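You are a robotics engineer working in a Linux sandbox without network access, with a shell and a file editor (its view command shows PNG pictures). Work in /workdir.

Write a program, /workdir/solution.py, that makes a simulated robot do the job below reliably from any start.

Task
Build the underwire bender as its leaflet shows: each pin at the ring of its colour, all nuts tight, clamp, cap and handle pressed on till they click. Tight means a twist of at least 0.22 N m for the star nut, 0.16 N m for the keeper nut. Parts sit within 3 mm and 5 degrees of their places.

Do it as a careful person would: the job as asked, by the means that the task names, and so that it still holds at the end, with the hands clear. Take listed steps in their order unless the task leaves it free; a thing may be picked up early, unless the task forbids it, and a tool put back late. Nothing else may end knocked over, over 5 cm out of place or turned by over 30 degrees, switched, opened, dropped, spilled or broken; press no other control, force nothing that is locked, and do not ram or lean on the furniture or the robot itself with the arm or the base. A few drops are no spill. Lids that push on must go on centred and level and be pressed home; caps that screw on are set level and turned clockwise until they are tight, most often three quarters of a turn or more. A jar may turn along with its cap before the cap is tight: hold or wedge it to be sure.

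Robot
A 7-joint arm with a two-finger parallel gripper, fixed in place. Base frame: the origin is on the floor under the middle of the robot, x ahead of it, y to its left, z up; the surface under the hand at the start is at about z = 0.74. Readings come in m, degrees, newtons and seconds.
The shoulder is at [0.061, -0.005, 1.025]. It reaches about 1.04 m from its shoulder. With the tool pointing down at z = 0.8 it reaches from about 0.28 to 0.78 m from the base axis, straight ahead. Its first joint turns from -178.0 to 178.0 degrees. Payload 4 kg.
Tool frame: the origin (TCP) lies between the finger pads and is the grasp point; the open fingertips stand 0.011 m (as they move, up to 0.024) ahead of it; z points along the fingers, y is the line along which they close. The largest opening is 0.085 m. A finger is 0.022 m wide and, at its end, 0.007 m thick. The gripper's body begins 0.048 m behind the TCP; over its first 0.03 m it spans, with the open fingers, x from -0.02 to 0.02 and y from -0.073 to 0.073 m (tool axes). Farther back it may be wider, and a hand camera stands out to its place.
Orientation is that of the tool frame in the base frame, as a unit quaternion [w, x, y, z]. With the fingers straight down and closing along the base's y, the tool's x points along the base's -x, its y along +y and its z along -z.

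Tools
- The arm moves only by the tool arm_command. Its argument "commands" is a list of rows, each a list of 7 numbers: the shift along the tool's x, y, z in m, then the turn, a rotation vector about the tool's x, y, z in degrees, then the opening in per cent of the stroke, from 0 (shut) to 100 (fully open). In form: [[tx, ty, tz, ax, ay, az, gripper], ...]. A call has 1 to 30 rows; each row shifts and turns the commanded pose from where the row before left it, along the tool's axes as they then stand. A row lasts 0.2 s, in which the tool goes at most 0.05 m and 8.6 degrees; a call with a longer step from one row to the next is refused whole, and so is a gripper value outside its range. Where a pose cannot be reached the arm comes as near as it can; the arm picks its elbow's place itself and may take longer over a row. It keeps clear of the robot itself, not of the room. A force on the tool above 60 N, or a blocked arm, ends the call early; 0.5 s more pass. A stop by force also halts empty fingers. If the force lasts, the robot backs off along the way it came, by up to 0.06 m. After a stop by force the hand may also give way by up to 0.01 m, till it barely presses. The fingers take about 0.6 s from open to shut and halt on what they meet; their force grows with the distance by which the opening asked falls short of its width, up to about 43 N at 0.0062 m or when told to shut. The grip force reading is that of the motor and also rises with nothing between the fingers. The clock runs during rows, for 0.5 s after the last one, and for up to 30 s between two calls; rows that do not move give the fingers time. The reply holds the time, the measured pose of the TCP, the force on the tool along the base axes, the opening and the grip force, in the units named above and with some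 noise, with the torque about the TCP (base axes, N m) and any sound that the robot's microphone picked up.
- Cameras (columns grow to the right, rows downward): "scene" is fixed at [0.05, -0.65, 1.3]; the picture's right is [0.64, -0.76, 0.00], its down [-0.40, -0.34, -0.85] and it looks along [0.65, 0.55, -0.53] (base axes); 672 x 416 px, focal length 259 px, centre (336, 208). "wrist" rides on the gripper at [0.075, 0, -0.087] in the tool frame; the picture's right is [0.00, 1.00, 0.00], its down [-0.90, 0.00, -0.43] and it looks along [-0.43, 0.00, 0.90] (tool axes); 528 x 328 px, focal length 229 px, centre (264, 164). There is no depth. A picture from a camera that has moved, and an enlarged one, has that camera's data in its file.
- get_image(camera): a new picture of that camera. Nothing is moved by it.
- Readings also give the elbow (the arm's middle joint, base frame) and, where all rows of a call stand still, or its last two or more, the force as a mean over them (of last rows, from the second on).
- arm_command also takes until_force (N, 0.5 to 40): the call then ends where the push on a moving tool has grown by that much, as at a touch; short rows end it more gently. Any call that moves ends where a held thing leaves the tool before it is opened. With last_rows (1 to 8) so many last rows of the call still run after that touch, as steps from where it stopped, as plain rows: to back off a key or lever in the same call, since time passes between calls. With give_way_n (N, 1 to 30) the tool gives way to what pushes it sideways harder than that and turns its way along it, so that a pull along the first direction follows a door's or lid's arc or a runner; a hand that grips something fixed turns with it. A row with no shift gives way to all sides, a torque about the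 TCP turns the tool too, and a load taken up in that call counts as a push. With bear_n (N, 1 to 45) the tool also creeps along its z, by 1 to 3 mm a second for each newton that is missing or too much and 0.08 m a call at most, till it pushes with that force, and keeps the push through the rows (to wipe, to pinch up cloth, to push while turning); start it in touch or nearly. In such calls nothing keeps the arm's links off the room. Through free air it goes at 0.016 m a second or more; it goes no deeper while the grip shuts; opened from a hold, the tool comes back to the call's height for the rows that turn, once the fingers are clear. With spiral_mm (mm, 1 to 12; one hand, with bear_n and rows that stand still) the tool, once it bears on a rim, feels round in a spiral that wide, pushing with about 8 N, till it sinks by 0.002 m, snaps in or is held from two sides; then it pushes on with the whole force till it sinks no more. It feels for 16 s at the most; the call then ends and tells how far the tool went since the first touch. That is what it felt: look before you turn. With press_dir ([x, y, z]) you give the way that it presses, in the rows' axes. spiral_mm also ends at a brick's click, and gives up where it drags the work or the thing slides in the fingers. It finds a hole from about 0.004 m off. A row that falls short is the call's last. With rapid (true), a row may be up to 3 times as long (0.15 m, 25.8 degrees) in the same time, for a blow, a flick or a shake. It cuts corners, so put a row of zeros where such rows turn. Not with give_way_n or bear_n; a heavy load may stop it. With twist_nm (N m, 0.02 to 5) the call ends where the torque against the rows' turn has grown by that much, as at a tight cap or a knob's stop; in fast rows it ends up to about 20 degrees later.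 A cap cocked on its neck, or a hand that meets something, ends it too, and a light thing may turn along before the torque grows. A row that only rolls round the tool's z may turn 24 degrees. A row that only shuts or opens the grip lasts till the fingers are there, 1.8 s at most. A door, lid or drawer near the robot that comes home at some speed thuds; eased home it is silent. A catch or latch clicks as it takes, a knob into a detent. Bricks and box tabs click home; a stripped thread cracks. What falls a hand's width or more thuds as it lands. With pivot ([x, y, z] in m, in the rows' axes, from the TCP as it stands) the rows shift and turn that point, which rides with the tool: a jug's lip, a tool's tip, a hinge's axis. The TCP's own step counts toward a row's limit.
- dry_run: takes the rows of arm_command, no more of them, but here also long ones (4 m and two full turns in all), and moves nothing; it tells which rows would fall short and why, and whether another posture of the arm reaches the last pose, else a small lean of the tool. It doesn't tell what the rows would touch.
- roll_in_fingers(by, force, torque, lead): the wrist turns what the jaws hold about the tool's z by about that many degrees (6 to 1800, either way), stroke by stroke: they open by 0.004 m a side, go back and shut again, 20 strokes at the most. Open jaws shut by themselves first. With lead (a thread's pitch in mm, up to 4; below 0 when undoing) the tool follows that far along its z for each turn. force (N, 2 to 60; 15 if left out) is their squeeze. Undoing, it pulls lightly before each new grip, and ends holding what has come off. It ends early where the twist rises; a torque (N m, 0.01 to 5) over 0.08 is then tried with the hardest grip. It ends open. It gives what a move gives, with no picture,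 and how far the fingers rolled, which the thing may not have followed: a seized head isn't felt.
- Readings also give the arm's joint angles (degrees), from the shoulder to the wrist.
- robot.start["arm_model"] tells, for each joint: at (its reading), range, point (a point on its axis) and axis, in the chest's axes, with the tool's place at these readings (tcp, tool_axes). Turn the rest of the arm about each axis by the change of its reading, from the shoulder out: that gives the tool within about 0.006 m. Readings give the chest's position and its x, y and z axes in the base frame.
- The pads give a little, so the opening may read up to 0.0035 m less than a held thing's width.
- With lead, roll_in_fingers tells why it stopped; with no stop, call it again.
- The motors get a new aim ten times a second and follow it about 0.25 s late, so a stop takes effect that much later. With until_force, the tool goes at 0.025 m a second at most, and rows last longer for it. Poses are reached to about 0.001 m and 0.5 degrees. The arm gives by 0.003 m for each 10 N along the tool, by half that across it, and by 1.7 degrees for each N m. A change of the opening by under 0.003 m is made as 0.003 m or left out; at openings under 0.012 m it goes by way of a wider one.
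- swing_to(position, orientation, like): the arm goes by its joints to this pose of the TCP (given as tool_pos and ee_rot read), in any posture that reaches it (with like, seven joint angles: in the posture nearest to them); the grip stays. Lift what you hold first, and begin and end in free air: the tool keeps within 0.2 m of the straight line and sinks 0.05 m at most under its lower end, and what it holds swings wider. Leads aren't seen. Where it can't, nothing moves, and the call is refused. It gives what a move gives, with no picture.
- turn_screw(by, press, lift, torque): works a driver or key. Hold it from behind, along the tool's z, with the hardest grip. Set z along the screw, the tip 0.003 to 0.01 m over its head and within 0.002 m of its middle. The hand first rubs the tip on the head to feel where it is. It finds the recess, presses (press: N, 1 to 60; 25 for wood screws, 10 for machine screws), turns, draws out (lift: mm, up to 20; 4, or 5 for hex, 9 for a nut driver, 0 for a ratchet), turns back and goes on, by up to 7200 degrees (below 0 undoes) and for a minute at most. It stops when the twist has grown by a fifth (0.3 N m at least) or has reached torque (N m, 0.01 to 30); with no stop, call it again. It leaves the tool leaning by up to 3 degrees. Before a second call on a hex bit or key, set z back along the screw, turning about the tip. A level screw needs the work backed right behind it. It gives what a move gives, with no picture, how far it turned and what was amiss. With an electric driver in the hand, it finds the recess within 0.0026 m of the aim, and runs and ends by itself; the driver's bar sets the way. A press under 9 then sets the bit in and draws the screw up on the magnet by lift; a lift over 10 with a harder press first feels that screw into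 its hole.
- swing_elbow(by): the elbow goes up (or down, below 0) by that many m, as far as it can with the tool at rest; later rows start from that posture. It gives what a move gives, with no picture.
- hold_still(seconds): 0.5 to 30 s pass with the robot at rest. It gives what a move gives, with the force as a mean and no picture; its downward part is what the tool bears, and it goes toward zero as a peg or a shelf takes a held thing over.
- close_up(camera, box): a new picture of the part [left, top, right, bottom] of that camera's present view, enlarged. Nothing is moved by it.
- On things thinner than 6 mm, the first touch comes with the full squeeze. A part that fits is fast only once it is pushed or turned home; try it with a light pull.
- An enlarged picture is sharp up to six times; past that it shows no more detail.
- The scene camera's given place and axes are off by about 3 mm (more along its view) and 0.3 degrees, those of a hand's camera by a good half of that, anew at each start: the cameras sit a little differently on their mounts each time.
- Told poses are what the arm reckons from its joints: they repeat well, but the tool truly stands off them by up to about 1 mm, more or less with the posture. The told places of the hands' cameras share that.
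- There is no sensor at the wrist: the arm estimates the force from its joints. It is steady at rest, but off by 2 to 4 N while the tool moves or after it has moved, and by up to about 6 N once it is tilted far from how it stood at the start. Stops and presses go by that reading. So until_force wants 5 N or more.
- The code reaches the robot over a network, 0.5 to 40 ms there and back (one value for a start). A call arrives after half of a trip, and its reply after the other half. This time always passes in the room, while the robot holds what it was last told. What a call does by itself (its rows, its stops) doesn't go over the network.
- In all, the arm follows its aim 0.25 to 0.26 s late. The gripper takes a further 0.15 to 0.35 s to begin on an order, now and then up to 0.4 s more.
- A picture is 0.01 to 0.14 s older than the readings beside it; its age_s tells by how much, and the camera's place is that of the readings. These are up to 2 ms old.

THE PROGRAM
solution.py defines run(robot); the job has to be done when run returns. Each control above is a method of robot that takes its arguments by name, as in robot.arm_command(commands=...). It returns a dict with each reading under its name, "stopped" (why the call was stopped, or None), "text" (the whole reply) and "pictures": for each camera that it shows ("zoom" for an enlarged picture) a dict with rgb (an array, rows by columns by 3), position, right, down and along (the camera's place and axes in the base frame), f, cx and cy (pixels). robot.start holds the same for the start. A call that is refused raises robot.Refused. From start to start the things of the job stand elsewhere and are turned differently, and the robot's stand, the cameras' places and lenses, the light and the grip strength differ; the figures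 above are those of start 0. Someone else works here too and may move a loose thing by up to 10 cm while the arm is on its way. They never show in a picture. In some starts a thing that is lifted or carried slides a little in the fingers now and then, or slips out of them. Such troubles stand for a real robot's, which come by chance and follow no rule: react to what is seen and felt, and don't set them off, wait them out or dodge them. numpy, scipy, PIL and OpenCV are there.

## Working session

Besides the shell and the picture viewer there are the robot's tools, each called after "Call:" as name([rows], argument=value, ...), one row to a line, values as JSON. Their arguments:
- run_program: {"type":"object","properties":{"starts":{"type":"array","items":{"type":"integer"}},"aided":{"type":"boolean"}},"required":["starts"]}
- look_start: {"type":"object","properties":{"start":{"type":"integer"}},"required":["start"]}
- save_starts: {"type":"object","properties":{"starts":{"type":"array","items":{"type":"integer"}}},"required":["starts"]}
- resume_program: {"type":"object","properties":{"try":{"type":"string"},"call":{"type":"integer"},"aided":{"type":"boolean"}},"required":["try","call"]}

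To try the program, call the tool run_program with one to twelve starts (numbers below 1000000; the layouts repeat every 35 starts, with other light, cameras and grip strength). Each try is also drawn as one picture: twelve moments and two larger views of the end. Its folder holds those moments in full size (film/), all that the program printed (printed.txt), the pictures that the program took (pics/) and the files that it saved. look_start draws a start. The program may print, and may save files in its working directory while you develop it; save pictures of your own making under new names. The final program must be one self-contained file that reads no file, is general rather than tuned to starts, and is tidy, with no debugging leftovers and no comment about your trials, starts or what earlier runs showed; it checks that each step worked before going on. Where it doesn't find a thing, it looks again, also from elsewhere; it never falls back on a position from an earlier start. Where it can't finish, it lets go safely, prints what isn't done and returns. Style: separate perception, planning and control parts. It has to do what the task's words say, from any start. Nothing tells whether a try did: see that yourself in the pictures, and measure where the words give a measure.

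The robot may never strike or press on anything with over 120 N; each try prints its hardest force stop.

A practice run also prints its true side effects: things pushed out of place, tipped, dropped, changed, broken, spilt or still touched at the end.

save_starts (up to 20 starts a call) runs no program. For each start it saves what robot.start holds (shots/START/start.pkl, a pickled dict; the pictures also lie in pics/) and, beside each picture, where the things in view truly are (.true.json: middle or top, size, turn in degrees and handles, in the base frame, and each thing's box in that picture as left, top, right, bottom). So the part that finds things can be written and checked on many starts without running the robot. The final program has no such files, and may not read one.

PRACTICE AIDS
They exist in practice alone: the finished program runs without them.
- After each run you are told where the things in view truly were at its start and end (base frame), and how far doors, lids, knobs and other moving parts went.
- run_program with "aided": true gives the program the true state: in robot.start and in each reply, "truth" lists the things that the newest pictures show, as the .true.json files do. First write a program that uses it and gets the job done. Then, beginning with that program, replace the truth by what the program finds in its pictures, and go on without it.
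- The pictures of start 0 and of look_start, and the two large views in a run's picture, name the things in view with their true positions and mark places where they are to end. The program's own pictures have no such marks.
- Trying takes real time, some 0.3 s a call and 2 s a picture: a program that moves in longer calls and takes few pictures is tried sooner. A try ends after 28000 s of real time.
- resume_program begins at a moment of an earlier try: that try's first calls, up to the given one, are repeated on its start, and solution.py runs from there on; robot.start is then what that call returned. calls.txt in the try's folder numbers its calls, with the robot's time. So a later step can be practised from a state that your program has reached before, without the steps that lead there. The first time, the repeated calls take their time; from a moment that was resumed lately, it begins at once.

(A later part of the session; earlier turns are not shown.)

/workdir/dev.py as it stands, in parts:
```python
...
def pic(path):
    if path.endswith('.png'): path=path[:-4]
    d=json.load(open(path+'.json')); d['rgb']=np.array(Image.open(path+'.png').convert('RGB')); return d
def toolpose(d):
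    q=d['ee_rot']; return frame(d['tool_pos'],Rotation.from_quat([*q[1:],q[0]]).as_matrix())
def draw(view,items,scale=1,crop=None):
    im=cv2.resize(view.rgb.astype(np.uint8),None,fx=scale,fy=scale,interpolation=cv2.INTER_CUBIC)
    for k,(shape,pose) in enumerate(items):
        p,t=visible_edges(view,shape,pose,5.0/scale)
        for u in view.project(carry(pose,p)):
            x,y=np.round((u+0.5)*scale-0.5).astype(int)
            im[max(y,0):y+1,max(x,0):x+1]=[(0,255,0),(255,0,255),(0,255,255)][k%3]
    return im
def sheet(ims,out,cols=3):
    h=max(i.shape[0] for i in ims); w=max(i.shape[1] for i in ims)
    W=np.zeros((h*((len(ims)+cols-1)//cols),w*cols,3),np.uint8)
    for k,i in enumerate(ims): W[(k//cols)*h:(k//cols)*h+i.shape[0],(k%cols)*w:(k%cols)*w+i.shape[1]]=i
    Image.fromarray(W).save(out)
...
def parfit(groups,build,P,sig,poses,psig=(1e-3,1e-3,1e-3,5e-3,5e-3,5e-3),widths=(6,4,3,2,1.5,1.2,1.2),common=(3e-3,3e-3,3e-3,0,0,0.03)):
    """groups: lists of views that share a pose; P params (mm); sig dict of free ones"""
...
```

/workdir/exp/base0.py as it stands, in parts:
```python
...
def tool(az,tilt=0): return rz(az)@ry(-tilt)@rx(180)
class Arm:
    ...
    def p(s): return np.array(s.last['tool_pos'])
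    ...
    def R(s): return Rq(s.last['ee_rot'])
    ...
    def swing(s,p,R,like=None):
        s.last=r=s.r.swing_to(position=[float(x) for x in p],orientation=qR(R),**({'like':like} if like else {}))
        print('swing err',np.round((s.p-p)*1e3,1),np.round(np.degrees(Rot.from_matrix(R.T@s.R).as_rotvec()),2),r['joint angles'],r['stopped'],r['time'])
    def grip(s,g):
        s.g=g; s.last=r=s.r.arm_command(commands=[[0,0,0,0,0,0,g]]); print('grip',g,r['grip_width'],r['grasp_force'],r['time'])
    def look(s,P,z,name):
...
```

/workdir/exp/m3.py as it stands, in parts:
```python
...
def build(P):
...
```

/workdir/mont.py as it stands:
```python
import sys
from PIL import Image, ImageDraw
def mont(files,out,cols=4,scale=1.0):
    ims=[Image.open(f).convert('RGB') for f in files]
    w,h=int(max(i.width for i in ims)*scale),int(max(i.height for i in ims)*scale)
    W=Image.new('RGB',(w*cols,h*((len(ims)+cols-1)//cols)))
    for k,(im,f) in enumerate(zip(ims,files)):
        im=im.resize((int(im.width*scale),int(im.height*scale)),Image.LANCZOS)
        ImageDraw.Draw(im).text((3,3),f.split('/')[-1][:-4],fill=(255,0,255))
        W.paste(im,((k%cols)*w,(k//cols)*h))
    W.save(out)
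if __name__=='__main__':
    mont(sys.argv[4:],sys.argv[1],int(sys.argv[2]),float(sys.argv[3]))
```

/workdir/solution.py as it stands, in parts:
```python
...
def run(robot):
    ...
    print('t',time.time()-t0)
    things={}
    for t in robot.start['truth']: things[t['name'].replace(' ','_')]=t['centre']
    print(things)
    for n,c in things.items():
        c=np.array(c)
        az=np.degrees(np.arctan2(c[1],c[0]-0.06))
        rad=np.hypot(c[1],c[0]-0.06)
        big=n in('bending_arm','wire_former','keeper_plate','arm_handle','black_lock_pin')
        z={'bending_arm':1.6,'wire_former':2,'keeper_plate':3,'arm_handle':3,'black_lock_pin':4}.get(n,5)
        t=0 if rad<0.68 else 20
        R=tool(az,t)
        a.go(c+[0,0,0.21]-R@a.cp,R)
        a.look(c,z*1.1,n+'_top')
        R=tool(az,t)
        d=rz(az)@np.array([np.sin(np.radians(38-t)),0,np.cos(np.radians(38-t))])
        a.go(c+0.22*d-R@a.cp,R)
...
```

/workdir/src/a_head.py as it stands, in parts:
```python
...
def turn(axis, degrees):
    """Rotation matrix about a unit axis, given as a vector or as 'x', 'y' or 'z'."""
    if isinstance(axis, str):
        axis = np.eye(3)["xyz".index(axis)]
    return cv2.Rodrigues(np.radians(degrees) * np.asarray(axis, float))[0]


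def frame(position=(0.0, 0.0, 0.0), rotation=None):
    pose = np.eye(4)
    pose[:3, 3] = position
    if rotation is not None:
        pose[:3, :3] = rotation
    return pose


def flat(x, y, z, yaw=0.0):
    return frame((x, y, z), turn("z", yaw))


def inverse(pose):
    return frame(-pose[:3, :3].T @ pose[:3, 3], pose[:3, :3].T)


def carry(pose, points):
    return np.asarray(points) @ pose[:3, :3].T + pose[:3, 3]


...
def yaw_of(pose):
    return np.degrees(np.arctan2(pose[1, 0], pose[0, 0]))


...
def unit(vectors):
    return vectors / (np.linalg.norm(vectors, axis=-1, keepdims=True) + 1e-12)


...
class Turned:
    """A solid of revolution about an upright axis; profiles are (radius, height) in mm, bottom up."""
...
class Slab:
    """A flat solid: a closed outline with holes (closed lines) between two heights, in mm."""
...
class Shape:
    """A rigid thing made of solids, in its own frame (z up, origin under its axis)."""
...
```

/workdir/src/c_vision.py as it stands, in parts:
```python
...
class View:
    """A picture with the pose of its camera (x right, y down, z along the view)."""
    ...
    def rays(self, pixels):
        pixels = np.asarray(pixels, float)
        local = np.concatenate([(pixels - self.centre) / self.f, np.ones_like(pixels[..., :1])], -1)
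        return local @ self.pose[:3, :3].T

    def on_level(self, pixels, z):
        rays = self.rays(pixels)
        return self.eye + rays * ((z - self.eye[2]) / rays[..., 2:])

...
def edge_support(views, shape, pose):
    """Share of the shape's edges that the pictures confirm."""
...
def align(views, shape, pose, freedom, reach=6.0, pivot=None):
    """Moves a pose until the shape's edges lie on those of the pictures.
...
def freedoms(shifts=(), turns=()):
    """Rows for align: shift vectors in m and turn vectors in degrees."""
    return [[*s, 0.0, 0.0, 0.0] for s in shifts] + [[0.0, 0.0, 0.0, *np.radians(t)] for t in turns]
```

View /workdir/v/a.png

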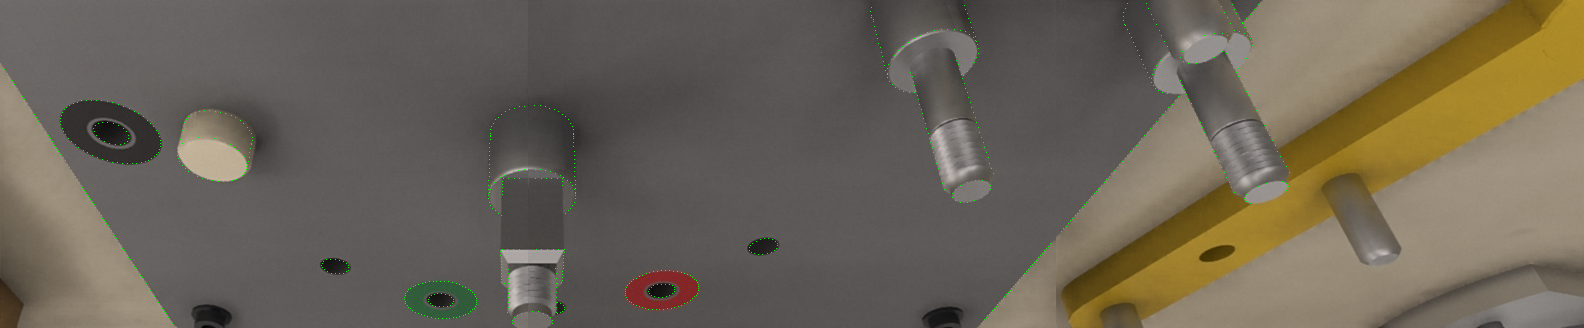

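```bash
cd /workdir; cat > exp/m4.py <<'EOF'
import sys; sys.path.insert(0,'/workdir')
from dev import *
def views(n): return [[View(pic(f'runs/007_start0/{n}_{k}'))] for k in('top','obl')]
ims=[]
def go(n,build,P,free,pose,first=8,psig=(1e-3,1e-3,2e-4,1e-4,1e-4,1e-2),fr=None,show=True):
    G=views(n); s=build(P)
    fr=fr or freedoms([(.003,0,0),(0,.003,0)],[(0,0,3)])
    poses=[align(g,s,align(g,s,pose,fr,first*2),fr,first) for g in G]
    print(n,end=' ')
    P,poses=parfit(G,build,P,{k:1 for k in free.split()},poses,psig=psig,widths=(first,first/2,3,2,1.5,1.2),common=(1e-3,1e-3,0,0,0,.01))
    s=build(P); print('   ',[ (np.round(p[:3,3]*1e3,1).tolist(),round(yaw_of(p),1),round(edge_support(g,s,p),2)) for p,g in zip(poses,G)])
    if show: ims.extend(draw(g[0],[(s,p)]) for g,p in zip(G,poses))
Z=0.7397
def ring(P): return Shape(Turned([(P['R'],0),(P['R'],P['h']-P['c']),(P['R']-P['c'],P['h'])],[(P['r'],0),(P['r'],P['h']-P['d']),(P['r']+P['d'],P['h'])]))
go('thrust_washer',ring,dict(R=19,h=8,c=.6,r=10,d=1),'R c r d',flat(.404,.273,Z),5,show=False)
go('guide_roller',ring,dict(R=12,h=14,c=.5,r=4.3,d=1),'R c r d',flat(.438,.114,Z),4,show=False)
go('bending_roller',ring,dict(R=12,h=14,c=.5,r=4.3,d=1),'R c r d',flat(.534,.493,Z),4,show=False)
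def cap(P): return Shape(Turned([(P['R'],0),(P['R'],P['h']-P['c']),(P['t'],P['h'])]))
go('wire_clamp',cap,dict(R=9,h=16,c=1.5,t=7.5),'R c t',flat(.458,.455,Z),4,show=False)
go('roller_cap',cap,dict(R=8,h=13,c=1.2,t=6.8),'R c t',flat(.587,.575,Z),4,show=False)
go('green_stop_pin',cap,dict(R=8,h=28,c=1.2,t=6.8),'R c t',flat(.609,.003,Z+.030),4,show=False)
def nut(P): return Shape(Turned([(P['q'],0),(P['q'],P['z']),(P['R'],P['z']),(P['R'],18)],[(P['r'],0),(P['r'],18)]))
go('star_nut',nut,dict(R=16.5,q=12,z=7,r=5.3),'R z r',flat(.534,.566,Z),4)
go('keeper_nut',nut,dict(R=11.7,q=9,z=7,r=4.3),'R z r q',flat(.648,-.138,Z),4)
def pin(P): return Shape(Turned([(P['r'],0),(P['r'],P['z']),(P['R'],P['z']),(P['R'],52),(P['t'],53)]))
go('black_lock_pin',pin,dict(R=8,r=3.6,z=28,t=7),'R z r t',flat(.439,.053,Z),4)
def arm(P):
    a=np.degrees(np.arcsin(P['w']/P['R']))
    out=np.vstack([arc(0,0,P['R'],a,360-a),arc(P['e'],0,P['w'],-90,90,12)])
    return Shape(Slab(np.vstack([out,out[:1]]),0,P['t'],[arc(0,0,P['r']),arc(P['hx'],0,P['hr'])]),
        Turned([(P['r1'],P['t']),(P['r1'],P['h1']-1.5),(P['r1']-1,P['h1'])],at=(P['x1'],0)),Turned([(P['r2'],P['t']),(P['r2'],P['h2']-1.5),(P['r2']-1,P['h2'])],at=(P['x2'],0)))
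P=dict(R=18,w=13,e=133,t=10,r=10,hx=97,hr=4,r1=4,h1=33,x1=63,r2=5,h2=30,x2=133)
go('bending_arm',arm,P,' '.join(P),flat(.593,.4,Z,-18)@flat(-.064,0,0),4)
def former(P):
    a=np.degrees(np.arccos(-P['c']/P['R'])); out=arc(0,0,P['R'],-a,a,64); q=P['q']; sq=[(q,q),(-q,q),(-q,-q),(q,-q),(q,q)]
    return Shape(Slab(np.vstack([out,out[:1]]),0,P['t'],[sq]),Slab(arc(0,0,P['b']),P['t'],22,[sq]),Turned([(P['r'],P['t']),(P['r'],P['h']-1),(P['r']-.7,P['h'])],at=(P['x'],P['y'])))
P=dict(R=50,c=26,t=10,q=7,b=16,r=3,h=21,x=-7,y=-35)
go('wire_former',former,P,' '.join(P),flat(.692,.537,Z,-14)@flat(-.012,0,0),6)
def keeper(P):
    C=[(P['a'],0),(-P['a'],0),(0,-P['b'])]; a=np.degrees(np.arctan2(P['b'],P['a']))
    out=np.vstack([arc(*C[0],P['R'],a-90,90,12),arc(*C[1],P['R'],90,270-a,12),arc(*C[2],P['R'],270-a,270+a,12)])
    return Shape(Slab(np.vstack([out,out[:1]]),0,8,[arc(*c,P['r']) for c in C]))
go('keeper_plate',keeper,dict(a=25,b=26,R=10,r=4.5),'a b R r',flat(.722,-.105,Z,-58)@flat(0,.013,0),6)
def handle(P): return Shape(Turned([(P['r0'],0),(P['r0'],P['z0']),(P['r1'],P['z1']),(P['r2'],P['z2']),(P['r3'],P['z3']),(P['r4'],62)],rims=[(P['r0'],0),(P['r0'],P['z0']),(P['r4'],62)]))
P=dict(r0=10,z0=20,r1=12.5,z1=36,r2=13,z2=48,r3=11,z3=57,r4=5)
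pose=frame((.625,-.05,Z+.012),turn('z',128-90)@turn('y',88))@flat(0,0,-.031)
go('arm_handle',handle,P,' '.join(P),pose,6,psig=(1e-3,1e-3,5e-4,1e-2,1e-2,1e-2))
sheet(ims,'v/a.png',4)
EOF
python3 exp/m4.py
```

```text
thrust_washer {'R': 18.77, 'c': -0.03, 'r': 10.31, 'd': 0.03}
    [([405.0, 273.9, 739.9], np.float64(-1.1), 0.92), ([405.2, 275.4, 739.5], np.float64(-0.9), 0.73)]
guide_roller {'R': 11.93, 'c': -0.01, 'r': 4.24, 'd': -0.03}
    [([439.2, 114.2, 739.8], np.float64(-0.7), 0.91), ([439.8, 115.5, 739.5], np.float64(-2.9), 0.85)]
bending_roller {'R': 11.88, 'c': -0.03, 'r': 4.28, 'd': -0.02}
    [([534.5, 494.4, 739.8], np.float64(-0.6), 0.91), ([534.3, 495.2, 739.6], np.float64(-0.0), 0.84)]
wire_clamp {'R': 8.92, 'c': 1.68, 't': 7.49}
    [([457.8, 456.5, 739.7], np.float64(0.4), 0.84), ([457.8, 457.8, 739.7], np.float64(1.0), 0.75)]
roller_cap {'R': 7.95, 'c': 1.55, 't': 6.5}
    [([587.0, 577.0, 739.7], np.float64(0.1), 0.88), ([587.4, 577.2, 739.7], np.float64(-0.2), 0.85)]
green_stop_pin {'R': 7.87, 'c': 1.51, 't': 6.78}
    [([609.9, 3.1, 769.8], np.float64(1.0), 0.84), ([610.4, 4.2, 769.6], np.float64(0.4), 0.63)]
star_nut {'R': 16.26, 'z': 7.26, 'r': 5.3}
    [([533.5, 567.7, 739.8], np.float64(-0.6), 0.68), ([533.1, 567.8, 739.6], np.float64(0.7), 0.73)]
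keeper_nut {'R': 11.4, 'z': 5.91, 'r': 4.2, 'q': 7.54}
    [([648.9, -137.7, 739.7], np.float64(-0.5), 0.7), ([649.6, -137.0, 739.6], np.float64(-0.2), 0.69)]
black_lock_pin {'R': 7.84, 'z': 29.83, 'r': 3.94, 't': 6.75}
    [([440.1, 53.4, 739.7], np.float64(0.9), 0.78), ([440.8, 54.4, 739.6], np.float64(-0.2), 0.8)]
bending_arm {'R': 18.74, 'w': 13.08, 'e': 131.52, 't': 9.05, 'r': 10.34, 'hx': 96.83, 'hr': 4.11, 'r1': 3.96, 'h1': 33.05, 'x1': 62.84, 'r2': 5.0, 'h2': 30.7, 'x2': 130.88}
    [([533.8, 421.4, 739.7], np.float64(-18.5), 0.9), ([533.0, 422.5, 739.6], np.float64(-18.5), 0.91)]
wire_former {'R': 49.89, 'c': 26.55, 't': 10.07, 'q': 6.73, 'b': 15.94, 'r': 2.87, 'h': 20.85, 'x': -5.99, 'y': -35.79}
    [([680.7, 541.6, 739.8], np.float64(-14.3), 0.89), ([680.3, 541.7, 739.6], np.float64(-14.3), 0.87)]
keeper_plate {'a': 24.84, 'b': 25.86, 'R': 9.89, 'r': 4.28}
    [([733.8, -98.5, 739.8], np.float64(-58.6), 0.91), ([734.3, -97.6, 739.6], np.float64(-58.6), 0.91)]
arm_handle {'r0': 9.51, 'z0': 20.53, 'r1': 12.52, 'z1': 35.93, 'r2': 12.74, 'z2': 47.75, 'r3': 10.98, 'z3': 57.26, 'r4': 5.42}
    [([599.6, -65.3, 750.6], np.float64(32.4), 0.3), ([598.3, -61.5, 750.7], np.float64(25.4), 0.6)]
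```

View /workdir/v/a.png

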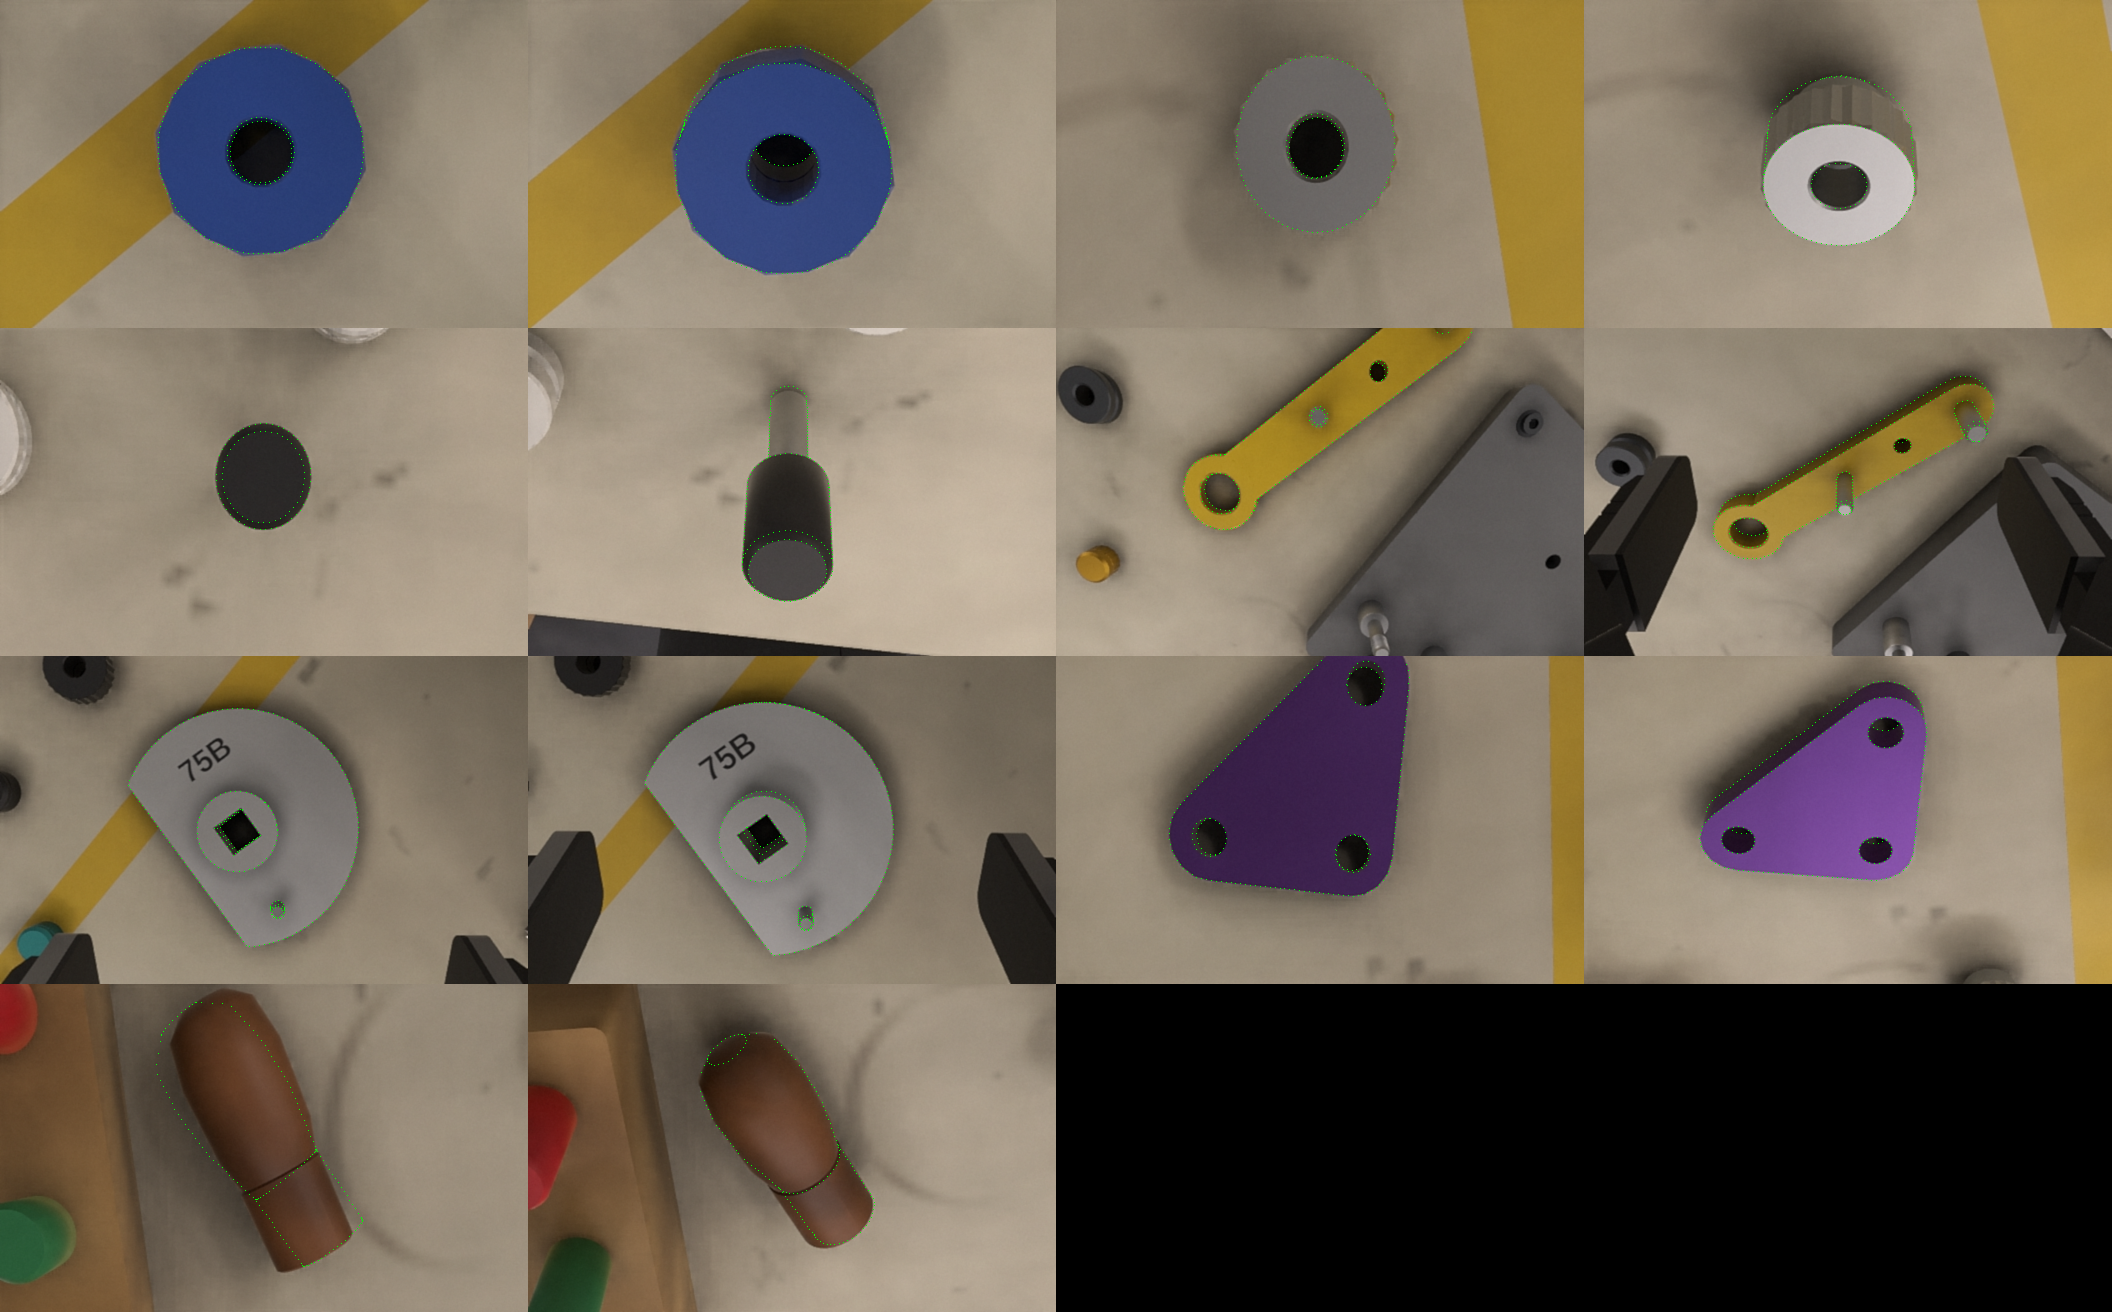

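```bash
cd /workdir; python3 - <<'EOF'
s=open('exp/m4.py').read()
i=s.index("go('thrust_washer'"); j=s.index("def handle")
s=s[:i]+s[j:].replace("128-90","24").replace("sheet(ims","P=dict(r0=10,z0=20,r1=12.5,z1=36,r2=13,z2=48,r3=11,z3=57,r4=5)\nsheet(ims").replace("' '.join(P),pose,6","' '.join(P),pose,8")
open('exp/m5.py','w').write(s)
EOF
python3 exp/m5.py; grep -h -o "{[^{]*leaflet[^}]*}" -r shots/*/pics/*.true.json | head -3
cat > exp/m6.py <<'EOF'
import sys; sys.path.insert(0,'/workdir')
from dev import *
def tri(obs):
    A=np.zeros((3,3));b=np.zeros(3)
    for v,u in obs:
        d=unit(v.rays(u)); M=np.eye(3)-np.outer(d,d); A+=M; b+=M@v.eye
    return np.linalg.solve(A,b)
f5=sorted(glob.glob('runs/005_start0/pics/*zoom.png')); f6=sorted(glob.glob('runs/006_start0/pics/*zoom.png'))
def mo(fs,nx,ny,x,y):
    x,y=nx*528-1-x,ny*328-1-y; return View(pic(fs[int(y//328)*nx+int(x//528)])),np.array([x%528,y%328])
w=View(pic('runs/003_start0/pics/002_wrist'))
pl=flat(0.5695,0.1921,0.7555,-90.33)
for o in [[mo(f6,4,2,112,308),(w,np.array([427,84]))],[mo(f6,4,2,2018,408),(w,np.array([114,68]))],[mo(f5,4,4,1968,158),(w,np.array([104,293]))]]:
    p=tri(o); print(p,carry(inverse(pl),p))
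v,u=mo(f5,4,4,155,148); print(carry(inverse(pl),v.on_level(u,p[2])) , v.eye)
EOF
python3 exp/m6.py
```

```text
arm_handle {'r0': 10.76, 'z0': 20.99, 'r1': 12.53, 'z1': 35.15, 'r2': 12.7, 'z2': 47.85, 'r3': 10.78, 'z3': 57.73, 'r4': 4.77}
    [([597.5, -60.8, 750.4], np.float64(22.1), 0.87), ([598.1, -59.9, 750.6], np.float64(22.2), 0.81)]
[0.7307457  0.41954045 0.7419256 ] [-0.22836538  0.15993307 -0.0135744 ]
[ 6.99843655e-01 -5.60386104e-04  7.47483182e-01] [ 0.19190647  0.13145113 -0.00801682]
[ 0.98639584 -0.10173509  0.99603491] [0.29142908 0.41858129 0.24053491]
[-0.39531414  0.57858367  0.24053491] [0.5444 0.1905 1.018 ]
```

View /workdir/v/a.png

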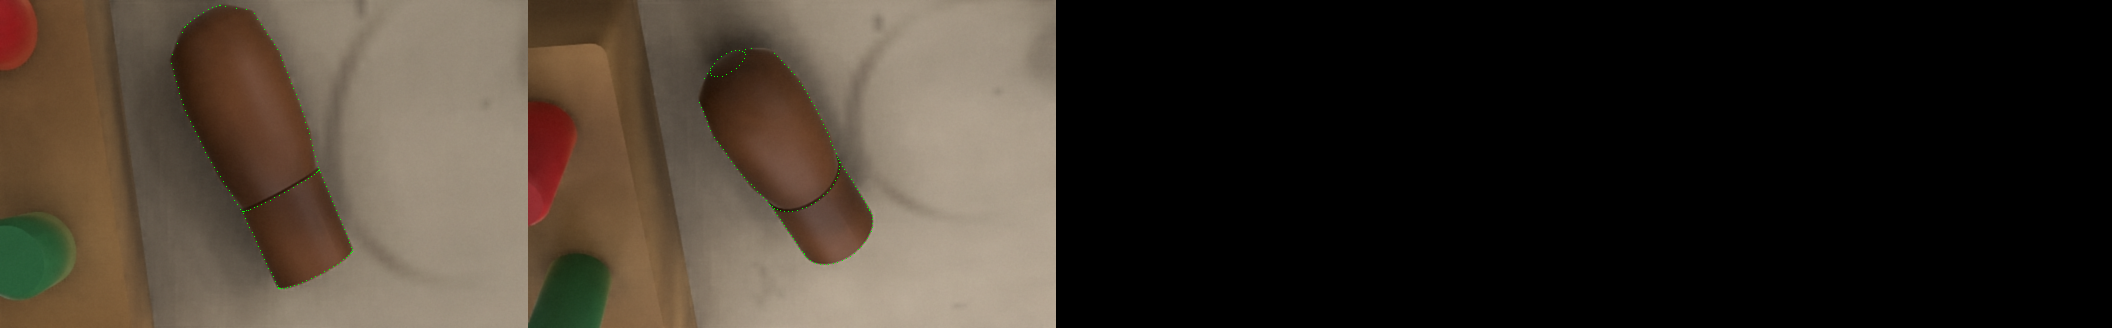

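```bash
cd /workdir; cat > exp/m7.py <<'EOF'
import sys; sys.path.insert(0,'/workdir')
from dev import *
for f in sorted(glob.glob('runs/007_start0/plate*.png'))[:10]:
    d=pic(f); M=inverse(toolpose(d))@View(d).told
    print(np.round(M[:3,3]*1e3,2),np.round(Rotation.from_matrix(M[:3,:3]).as_euler('xyz',degrees=True),2),d['age_s'])
for i in range(8):
    s=pickle.load(open(f'shots/{i}/start.pkl','rb')); M=inverse(toolpose(s))@View(s['pictures']['wrist']).told
    print(i,np.round(M[:3,3]*1e3,2),np.round(Rotation.from_matrix(M[:3,:3]).as_euler('xyz',degrees=True),2))
EOF
python3 exp/m7.py
```

```text
[ 74.69  -0.54 -87.07] [-25.51   0.1   89.96] 0.052
[ 75.02  -0.85 -87.29] [-2.552e+01  3.000e-02  9.007e+01] 0.036
[ 75.42  -0.31 -86.78] [-2.548e+01 -4.000e-02  8.993e+01] 0.031
[ 7.405e+01 -3.000e-02 -8.727e+01] [-2.540e+01 -3.000e-02  8.999e+01] 0.023
[ 74.52   0.1  -87.19] [-2.543e+01  2.000e-02  9.001e+01] 0.041
[ 75.21   0.75 -86.76] [-2.553e+01 -8.000e-02  9.002e+01] 0.025
[ 74.51   0.41 -87.45] [-2.55e+01 -1.00e-02  9.00e+01] 0.048
[ 74.53  -0.18 -86.89] [-2.552e+01 -3.000e-02  8.998e+01] 0.024
[ 75.1   -0.41 -87.08] [-2.550e+01 -7.000e-02  9.003e+01] 0.041
[ 74.63   0.98 -87.23] [-25.5   -0.09  90.  ] 0.033
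0 [ 7.573e+01 -8.000e-02 -8.715e+01] [-2.547e+01  4.000e-02  8.993e+01]
1 [ 75.4   0.5 -87.3] [-2.536e+01 -7.000e-02  9.002e+01]
2 [ 74.3  -0.3 -87.2] [-2.551e+01  1.000e-02  8.996e+01]
3 [ 74.87  -0.3  -86.85] [-2.552e+01 -3.000e-02  9.003e+01]
4 [ 74.87  -0.7  -87.35] [-2.550e+01 -8.000e-02  9.016e+01]
5 [ 76.1   -0.73 -86.3 ] [-2.547e+01 -4.000e-02  9.000e+01]
6 [ 75.52   0.45 -87.25] [-2.549e+01 -3.000e-02  9.008e+01]
7 [ 75.82  -0.58 -87.25] [-25.38  -0.13  89.95]
```

```bash
cd /workdir; cat exp/base0.py > solution.py; cat >> solution.py <<'EOF'
def run(robot):
    a=Arm(robot)
    a.swing([0.55,0.19,1.0],tool(20),[20,30,0,80,0,70,0])
    C=np.array([0.575,0.19,0.752])
    def rep(tag,P):
        r=robot.get_image(camera='wrist'); c=r['pictures']['wrist']
        print(tag,a.last['time'],np.round((a.p-P)*1e3,2),a.last['ee_rot'],'cam',np.round((c['position']-P)*1e3,2),c['right'],c['age_s'],a.last['force'],a.last['moment'], [k for k in r if k not in('text','stopped','pictures','truth')])
    P=np.array([0.575,0.19,0.88])
    a.go(P,tool(20)); rep('go',P)
    for k in range(3):
        a.last=robot.hold_still(seconds=0.5); rep('hold',P)
    for k in range(2):
        a.last=robot.arm_command(commands=[[0,0,0,0,0,0,100]]*2); rep('zero',P)
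    for k in range(3):
        a.go(P,tool(20)); rep('corr',P)
    a.go(P,tool(100)); rep('go',P)
    for k in range(2):
        a.last=robot.hold_still(seconds=0.5); rep('hold',P)
    for k in range(2):
        a.go(P,tool(100)); rep('corr',P)
    for k in range(4):
        a.last=robot.arm_command(commands=[[0.0003,0,0,0,0,0,100]]); rep('step',P)
    a.go([0.44,0.2,0.82],tool(0))
    for g in (100,50,25,0):
        a.grip(g); a.last=robot.hold_still(seconds=0.5)
        a.look(a.p+[0,0,-0.01],{100:2,50:3.3,25:4,0:4}[g],f'fing{g}')
    a.grip(40)
    c=robot.start['pictures']['scene']
    for az in (40,130):
        a.go([0.35,-0.1,1.0],tool(az))
        d=a.p+[0,0,0.07]-c['position']; u=c['cx']+c['f']*(d@c['right'])/(d@c['along']); v=c['cy']+c['f']*(d@c['down'])/(d@c['along'])
        r=robot.close_up(camera='scene',box=[u-90,v-56,u+90,v+56])
        d={k:(np.array(v).tolist()) for k,v in r['pictures']['zoom'].items() if k!='rgb'}
        d.update({k:a.last[k] for k in ('tool_pos','ee_rot','grip_width')})
        Image.fromarray(r['pictures']['zoom']['rgb']).save(f'hand{az}.png'); json.dump(d,open(f'hand{az}.json','w'))
EOF
```

```text
(no output)
```

Call:
run_program(starts=[0])

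```text
start 0: the program ran to its end; ended at 45 s after 55 calls; force stops 0; side effects: none; picture: runs/008_start0/film.png
truly, at the start (base frame, m): thrust washer middle [0.404, 0.273, 0.744], turned 179.0 degrees; bending arm middle [0.593, 0.4, 0.757], turned -18.0 degrees; black lock pin middle [0.439, 0.053, 0.766], turned -93.0 degrees; green stop pin middle [0.609, 0.003, 0.78], turned -90.0 degrees; wire former middle [0.692, 0.537, 0.751], turned -14.0 degrees; bending roller middle [0.534, 0.493, 0.747], turned -14.0 degrees; guide roller middle [0.44, -0.046, 0.747], turned -10.0 degrees; guide roller middle [0.478, 0.041, 0.747], turned -73.0 degrees; guide roller middle [0.438, 0.114, 0.747], turned -163.0 degrees; keeper plate middle [0.722, -0.105, 0.744], turned -58.0 degrees; star nut middle [0.534, 0.566, 0.749], turned 176.0 degrees; wire clamp middle [0.458, 0.455, 0.748], turned 13.0 degrees; roller cap middle [0.587, 0.575, 0.746], turned 52.0 degrees; arm handle middle [0.625, -0.05, 0.752], turned 128.0 degrees; keeper nut middle [0.511, -0.132, 0.749], turned 98.0 degrees; keeper nut middle [0.648, -0.138, 0.749], turned -113.0 degrees
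truly, at the end (base frame, m): thrust washer middle [0.404, 0.273, 0.744], turned 179.0 degrees; bending arm middle [0.593, 0.4, 0.757], turned -18.0 degrees; black lock pin middle [0.439, 0.053, 0.766], turned -93.0 degrees; green stop pin middle [0.609, 0.003, 0.78], turned -90.0 degrees; red stop pin middle [0.653, 0.003, 0.78], turned -90.0 degrees; bending roller middle [0.534, 0.493, 0.747], turned -14.0 degrees; guide roller middle [0.44, -0.046, 0.747], turned -10.0 degrees; guide roller middle [0.478, 0.041, 0.747], turned -73.0 degrees; guide roller middle [0.438, 0.114, 0.747], turned -163.0 degrees; keeper plate middle [0.722, -0.105, 0.744], turned -58.0 degrees; star nut middle [0.534, 0.566, 0.749], turned 176.0 degrees; wire clamp middle [0.458, 0.455, 0.748], turned 13.0 degrees; roller cap middle [0.587, 0.575, 0.746], turned 52.0 degrees; arm handle middle [0.625, -0.05, 0.752], turned 128.0 degrees; keeper nut middle [0.511, -0.132, 0.749], turned 98.0 degrees; keeper nut middle [0.648, -0.138, 0.749], turned -113.0 degrees
.1, -1.2, 1.4] [0.14, 0.37, -0.04] ['taken']
go err [-0.4  0.1  0.1] [0.34 0.06 0.19] [23.9, 40.7, 6.9, 78.8, -5.4, 60.8, 3.8] None [1.2, -0.4, 1.7] 16.2
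corr 16.2 [-0.4  0.1  0.1] [-0.003, 0.985, 0.172, 0.0] cam [69.6 25.4 87.2] [ 0.3382 -0.941  -0.0044] 0.032 [1.2, -0.4, 1.7] [0.08, 0.28, 0.01] ['taken']
go err [-0.1 -0.4 -0.5] [ 0.13 -0.56 -0.39] [12.7, 42.0, -14.0, 77.9, 11.2, 61.7, 71.8] None [1.7, 0.6, 1.4] 18.9
go 18.9 [-0.1 -0.4 -0.5] [0.003, 0.64, 0.768, -0.004] cam [-14.1  74.4  85.8] [ 0.9837  0.1795 -0.0023] 0.052 [1.7, 0.6, 1.4] [0.01, 0.27, -0.09] ['taken']
hold 20.0 [-0.2  0.4  0. ] [0.003, 0.642, 0.767, -0.004] cam [-14.2  75.5  86.3] [ 0.9843  0.1765 -0.0014] 0.041 [1.8, 0.6, 1.2] [0.03, 0.26, -0.09] ['taken']
hold 21.0 [-0.2  0.4 -0.1] [0.003, 0.642, 0.767, -0.004] cam [-14.2  75.4  86.2] [ 0.9843  0.1765 -0.0015] 0.053 [1.7, 0.6, 1.2] [0.02, 0.26, -0.08] ['taken']
go err [ 0.1 -0.1 -0.4] [-0.09  0.07 -0.23] [12.1, 41.8, -14.3, 78.3, 10.7, 61.1, 72.1] None [1.4, 1.6, -0.7] 21.8
corr 21.8 [ 0.1 -0.1 -0.4] [0.0, 0.641, 0.767, 0.001] cam [-13.8  73.5  86.9] [0.9843 0.1764 0.0021] 0.03 [1.4, 1.6, -0.7] [-0.15, 0.25, -0.03] ['taken']
go err [ 0.1 -0.4 -0.3] [-0.09  0.07  0.34] [12.2, 41.8, -14.1, 78.3, 10.6, 61.1, 71.7] None [0.6, 1.5, 0.5] 22.5
corr 22.5 [ 0.1 -0.4 -0.3] [0.0, 0.645, 0.764, 0.001] cam [-13.   73.6  86.8] [0.9859 0.1675 0.0016] 0.04 [0.6, 1.5, 0.5] [-0.14, 0.16, -0.03] ['taken']
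step 23.4 [-0.5  0.4 -0.4] [0.0, 0.645, 0.764, 0.001] cam [-14.   74.2  86.6] [0.9858 0.1678 0.0011] 0.025 [0.3, 0.7, 1.8] [0.0, 0.13, -0.06] ['taken']
step 24.1 [-0.4  0.5 -0.1] [0.0, 0.645, 0.764, 0.001] cam [-14.   74.2  86.9] [0.9858 0.168  0.0017] 0.035 [0.3, 0.6, 1.8] [0.0, 0.13, -0.05] ['taken']
step 24.9 [-0.4  0.5 -0.2] [0.0, 0.645, 0.764, 0.001] cam [-14.   74.2  86.8] [0.9858 0.168  0.0015] 0.045 [0.4, 0.5, 1.8] [0.02, 0.15, -0.05] ['taken']
step 25.6 [-0.4  0.5 -0.2] [0.0, 0.645, 0.764, 0.001] cam [-14.   74.2  86.7] [0.9858 0.168  0.0015] 0.023 [0.4, 0.5, 1.9] [0.02, 0.14, -0.06] ['taken']
go err [0.4 0.1 0.9] [ 0.23 -0.11 -0.  ] [35.1, 33.7, 11.1, 107.9, -10.0, 39.3, -18.1] None [0.5, 1.0, 0.6] 28.8
grip 100 0.0852 0.0 29.5
grip 50 0.042 0.0 32.4
grip 25 0.0211 0.0 34.7
grip 0 0.0 31.9 37.0
grip 40 0.0341 0.1 39.5
go err [-1.9  0.1  1.2] [-0.12  0.32  0.23] [-2.1, 2.2, 18.3, 113.2, -1.0, 64.5, 60.6] None [0.6, -1.5, 0.1] 41.8
go err [ 0.5  0.9 -0.4] [ 0.52 -0.24 -0.1 ] [-5.2, 2.9, 14.1, 112.7, -0.2, 64.5, 149.6] None [0.1, 0.3, 1.1] 44.9
```

```bash
cd /workdir; d=$(ls -d runs/* | tail -1); grep -v "^go err" $d/printed.txt | head -8 | cut -c1-220;  python3 mont.py v/a.png 3 1 $d/fing*.png $d/hand*.png
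```

```text
swing err [0.3 0.3 0.1] [-0.21 -0.15 -0.17] [24.7, 31.6, 6.1, 72.0, -3.1, 76.7, 1.5] None 7.9
go 9.0 [-0.3  0.2  0.4] [-0.003, 0.985, 0.172, -0.001] cam [70.  25.4 87.5] [ 0.3382 -0.941  -0.0045] 0.043 [0.7, 1.8, 1.2] [-0.27, 0.14, -0.13] ['taken']
hold 10.0 [-0.6  0.   0.2] [-0.002, 0.985, 0.172, 0.0] cam [69.7 25.2 87.3] [ 0.3382 -0.941  -0.004 ] 0.045 [1.7, 1.5, 1.2] [-0.22, 0.26, -0.11] ['taken']
hold 11.1 [-0.6  0.   0.1] [-0.002, 0.985, 0.172, 0.0] cam [69.7 25.2 87.2] [ 0.3382 -0.941  -0.004 ] 0.023 [1.7, 1.6, 1.2] [-0.23, 0.26, -0.11] ['taken']
hold 12.1 [-0.6  0.   0.1] [-0.002, 0.985, 0.172, 0.0] cam [69.7 25.2 87.2] [ 0.3382 -0.941  -0.004 ] 0.035 [1.7, 1.5, 1.2] [-0.22, 0.27, -0.1] ['taken']
zero 13.0 [-0.6  0.   0.1] [-0.002, 0.985, 0.172, 0.0] cam [69.7 25.2 87.2] [ 0.3382 -0.941  -0.004 ] 0.046 [1.6, 1.6, 1.3] [-0.23, 0.26, -0.1] ['taken']
zero 14.0 [-0.6  0.1  0.1] [-0.002, 0.985, 0.172, 0.0] cam [69.7 25.2 87.2] [ 0.3383 -0.941  -0.004 ] 0.034 [1.7, 1.5, 1.2] [-0.22, 0.26, -0.1] ['taken']
corr 14.7 [0.9 0.  0.1] [-0.002, 0.985, 0.172, 0.0] cam [70.9 24.8 87. ] [ 0.3383 -0.941  -0.004 ] 0.045 [3.0, 1.6, 1.2] [-0.29, 0.49, -0.09] ['taken']
```

View /workdir/v/a.png

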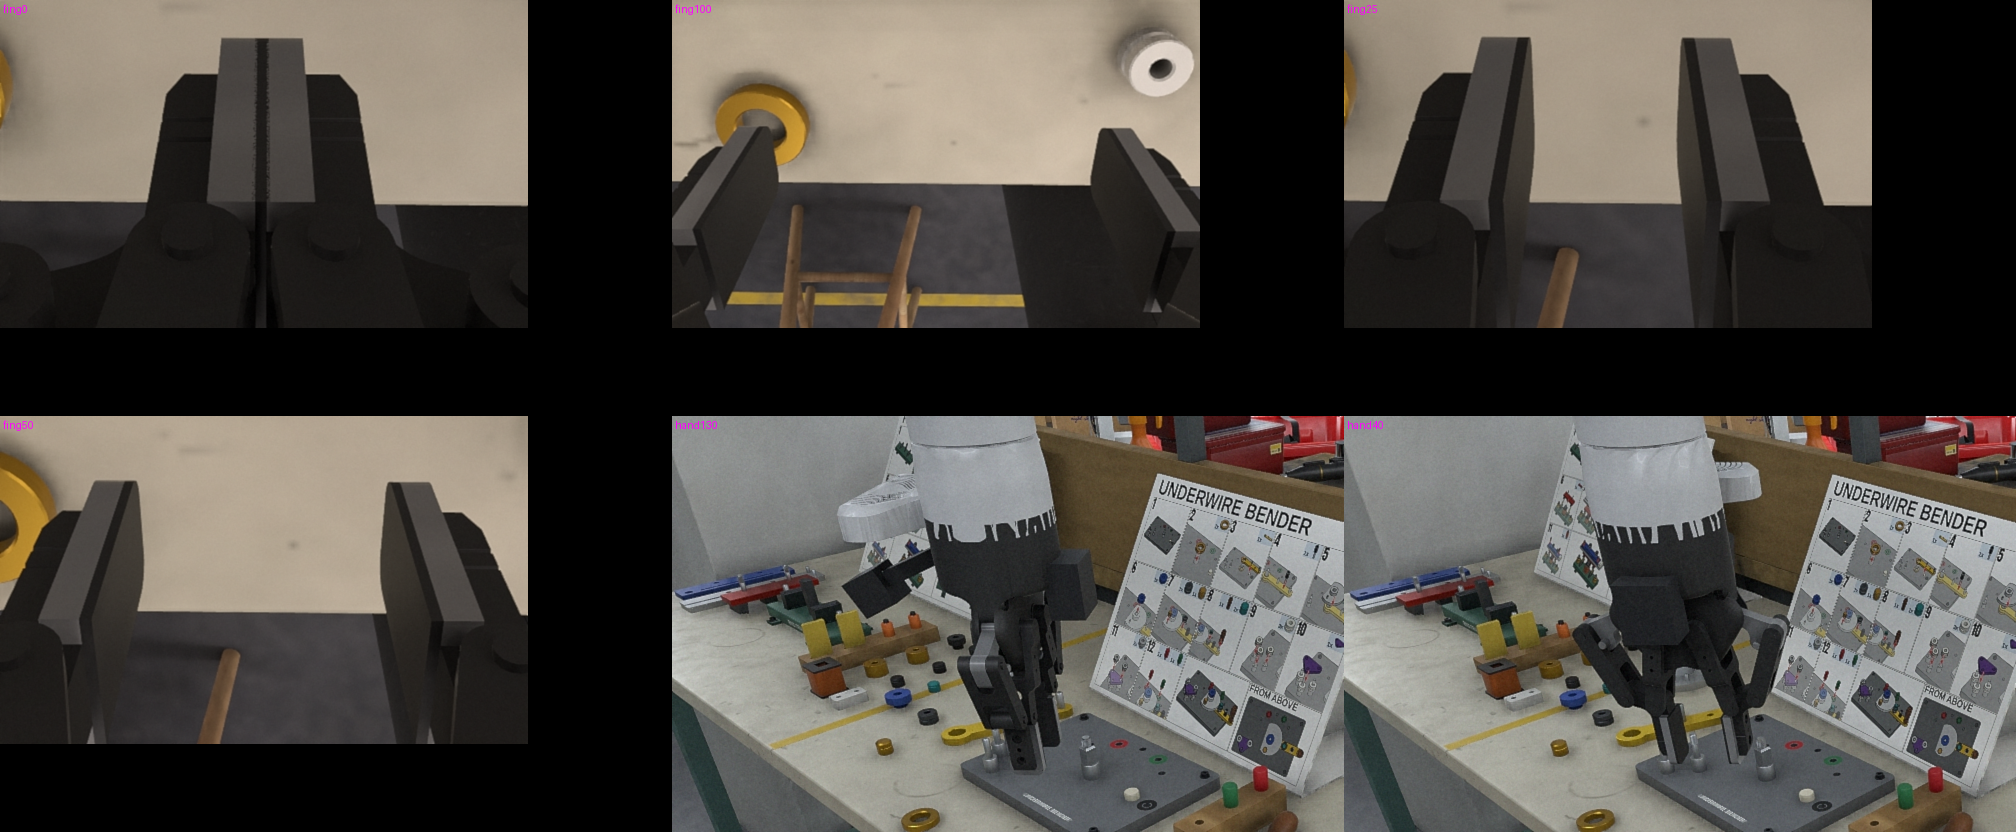

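```bash
cd /workdir; cat exp/base0.py > solution.py; cat >> solution.py <<'EOF'
def run(robot):
    a=Arm(robot)
    a.swing([0.575,0.19,0.9],tool(20),[20,30,0,80,0,70,0])
    a.last=robot.hold_still(seconds=1)
    P=a.p; R=a.R
    def rep():
        return '(%s|%s)'%(' '.join('%.1f'%x for x in R.T@(a.p-P)*1e3),' '.join('%.1f'%x for x in np.degrees(Rot.from_matrix(R.T@a.R).as_rotvec())))
    def seq(tag,rows,n):
        out=[]
        for k in range(n):
            a.last=robot.arm_command(commands=rows); out.append(rep())
        print(tag,' '.join(out))
    Z=[0,0,0,0,0,0,100]
    def row(**k):
        r=list(Z)
        for key,v in k.items(): r['xyzabc'.index(key)]=v*(1e-3 if key in 'xyz' else 1)
        return r
    seq('x+.3',[row(x=.3),Z,Z],6)
    seq('x-.3',[row(x=-.3),Z,Z],6)
    seq('y+.6',[row(y=.6),Z,Z],4)
    seq('y-1',[row(y=-1),Z,Z],4)
    seq('x+2',[row(x=2),Z,Z],2)
    seq('x-2',[row(x=-2),Z,Z],2)
    seq('z+3',[row(z=3),Z,Z],3)
    seq('z-3x3',[row(z=-3)]*3+[Z,Z],3)
    seq('z+3x3',[row(z=3)]*3+[Z,Z],3)
    seq('b+.3',[row(b=.3),Z,Z],4)
    seq('c+.3',[row(c=.3),Z,Z],4)
    seq('zero',[Z,Z],2)
    seq('updown',[row(z=-5),Z,row(z=5),Z,Z],4)
    seq('x+.3 updown',[row(z=-5,x=.3),Z,row(z=5),Z,Z],4)
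EOF
```

```text
(no output)
```

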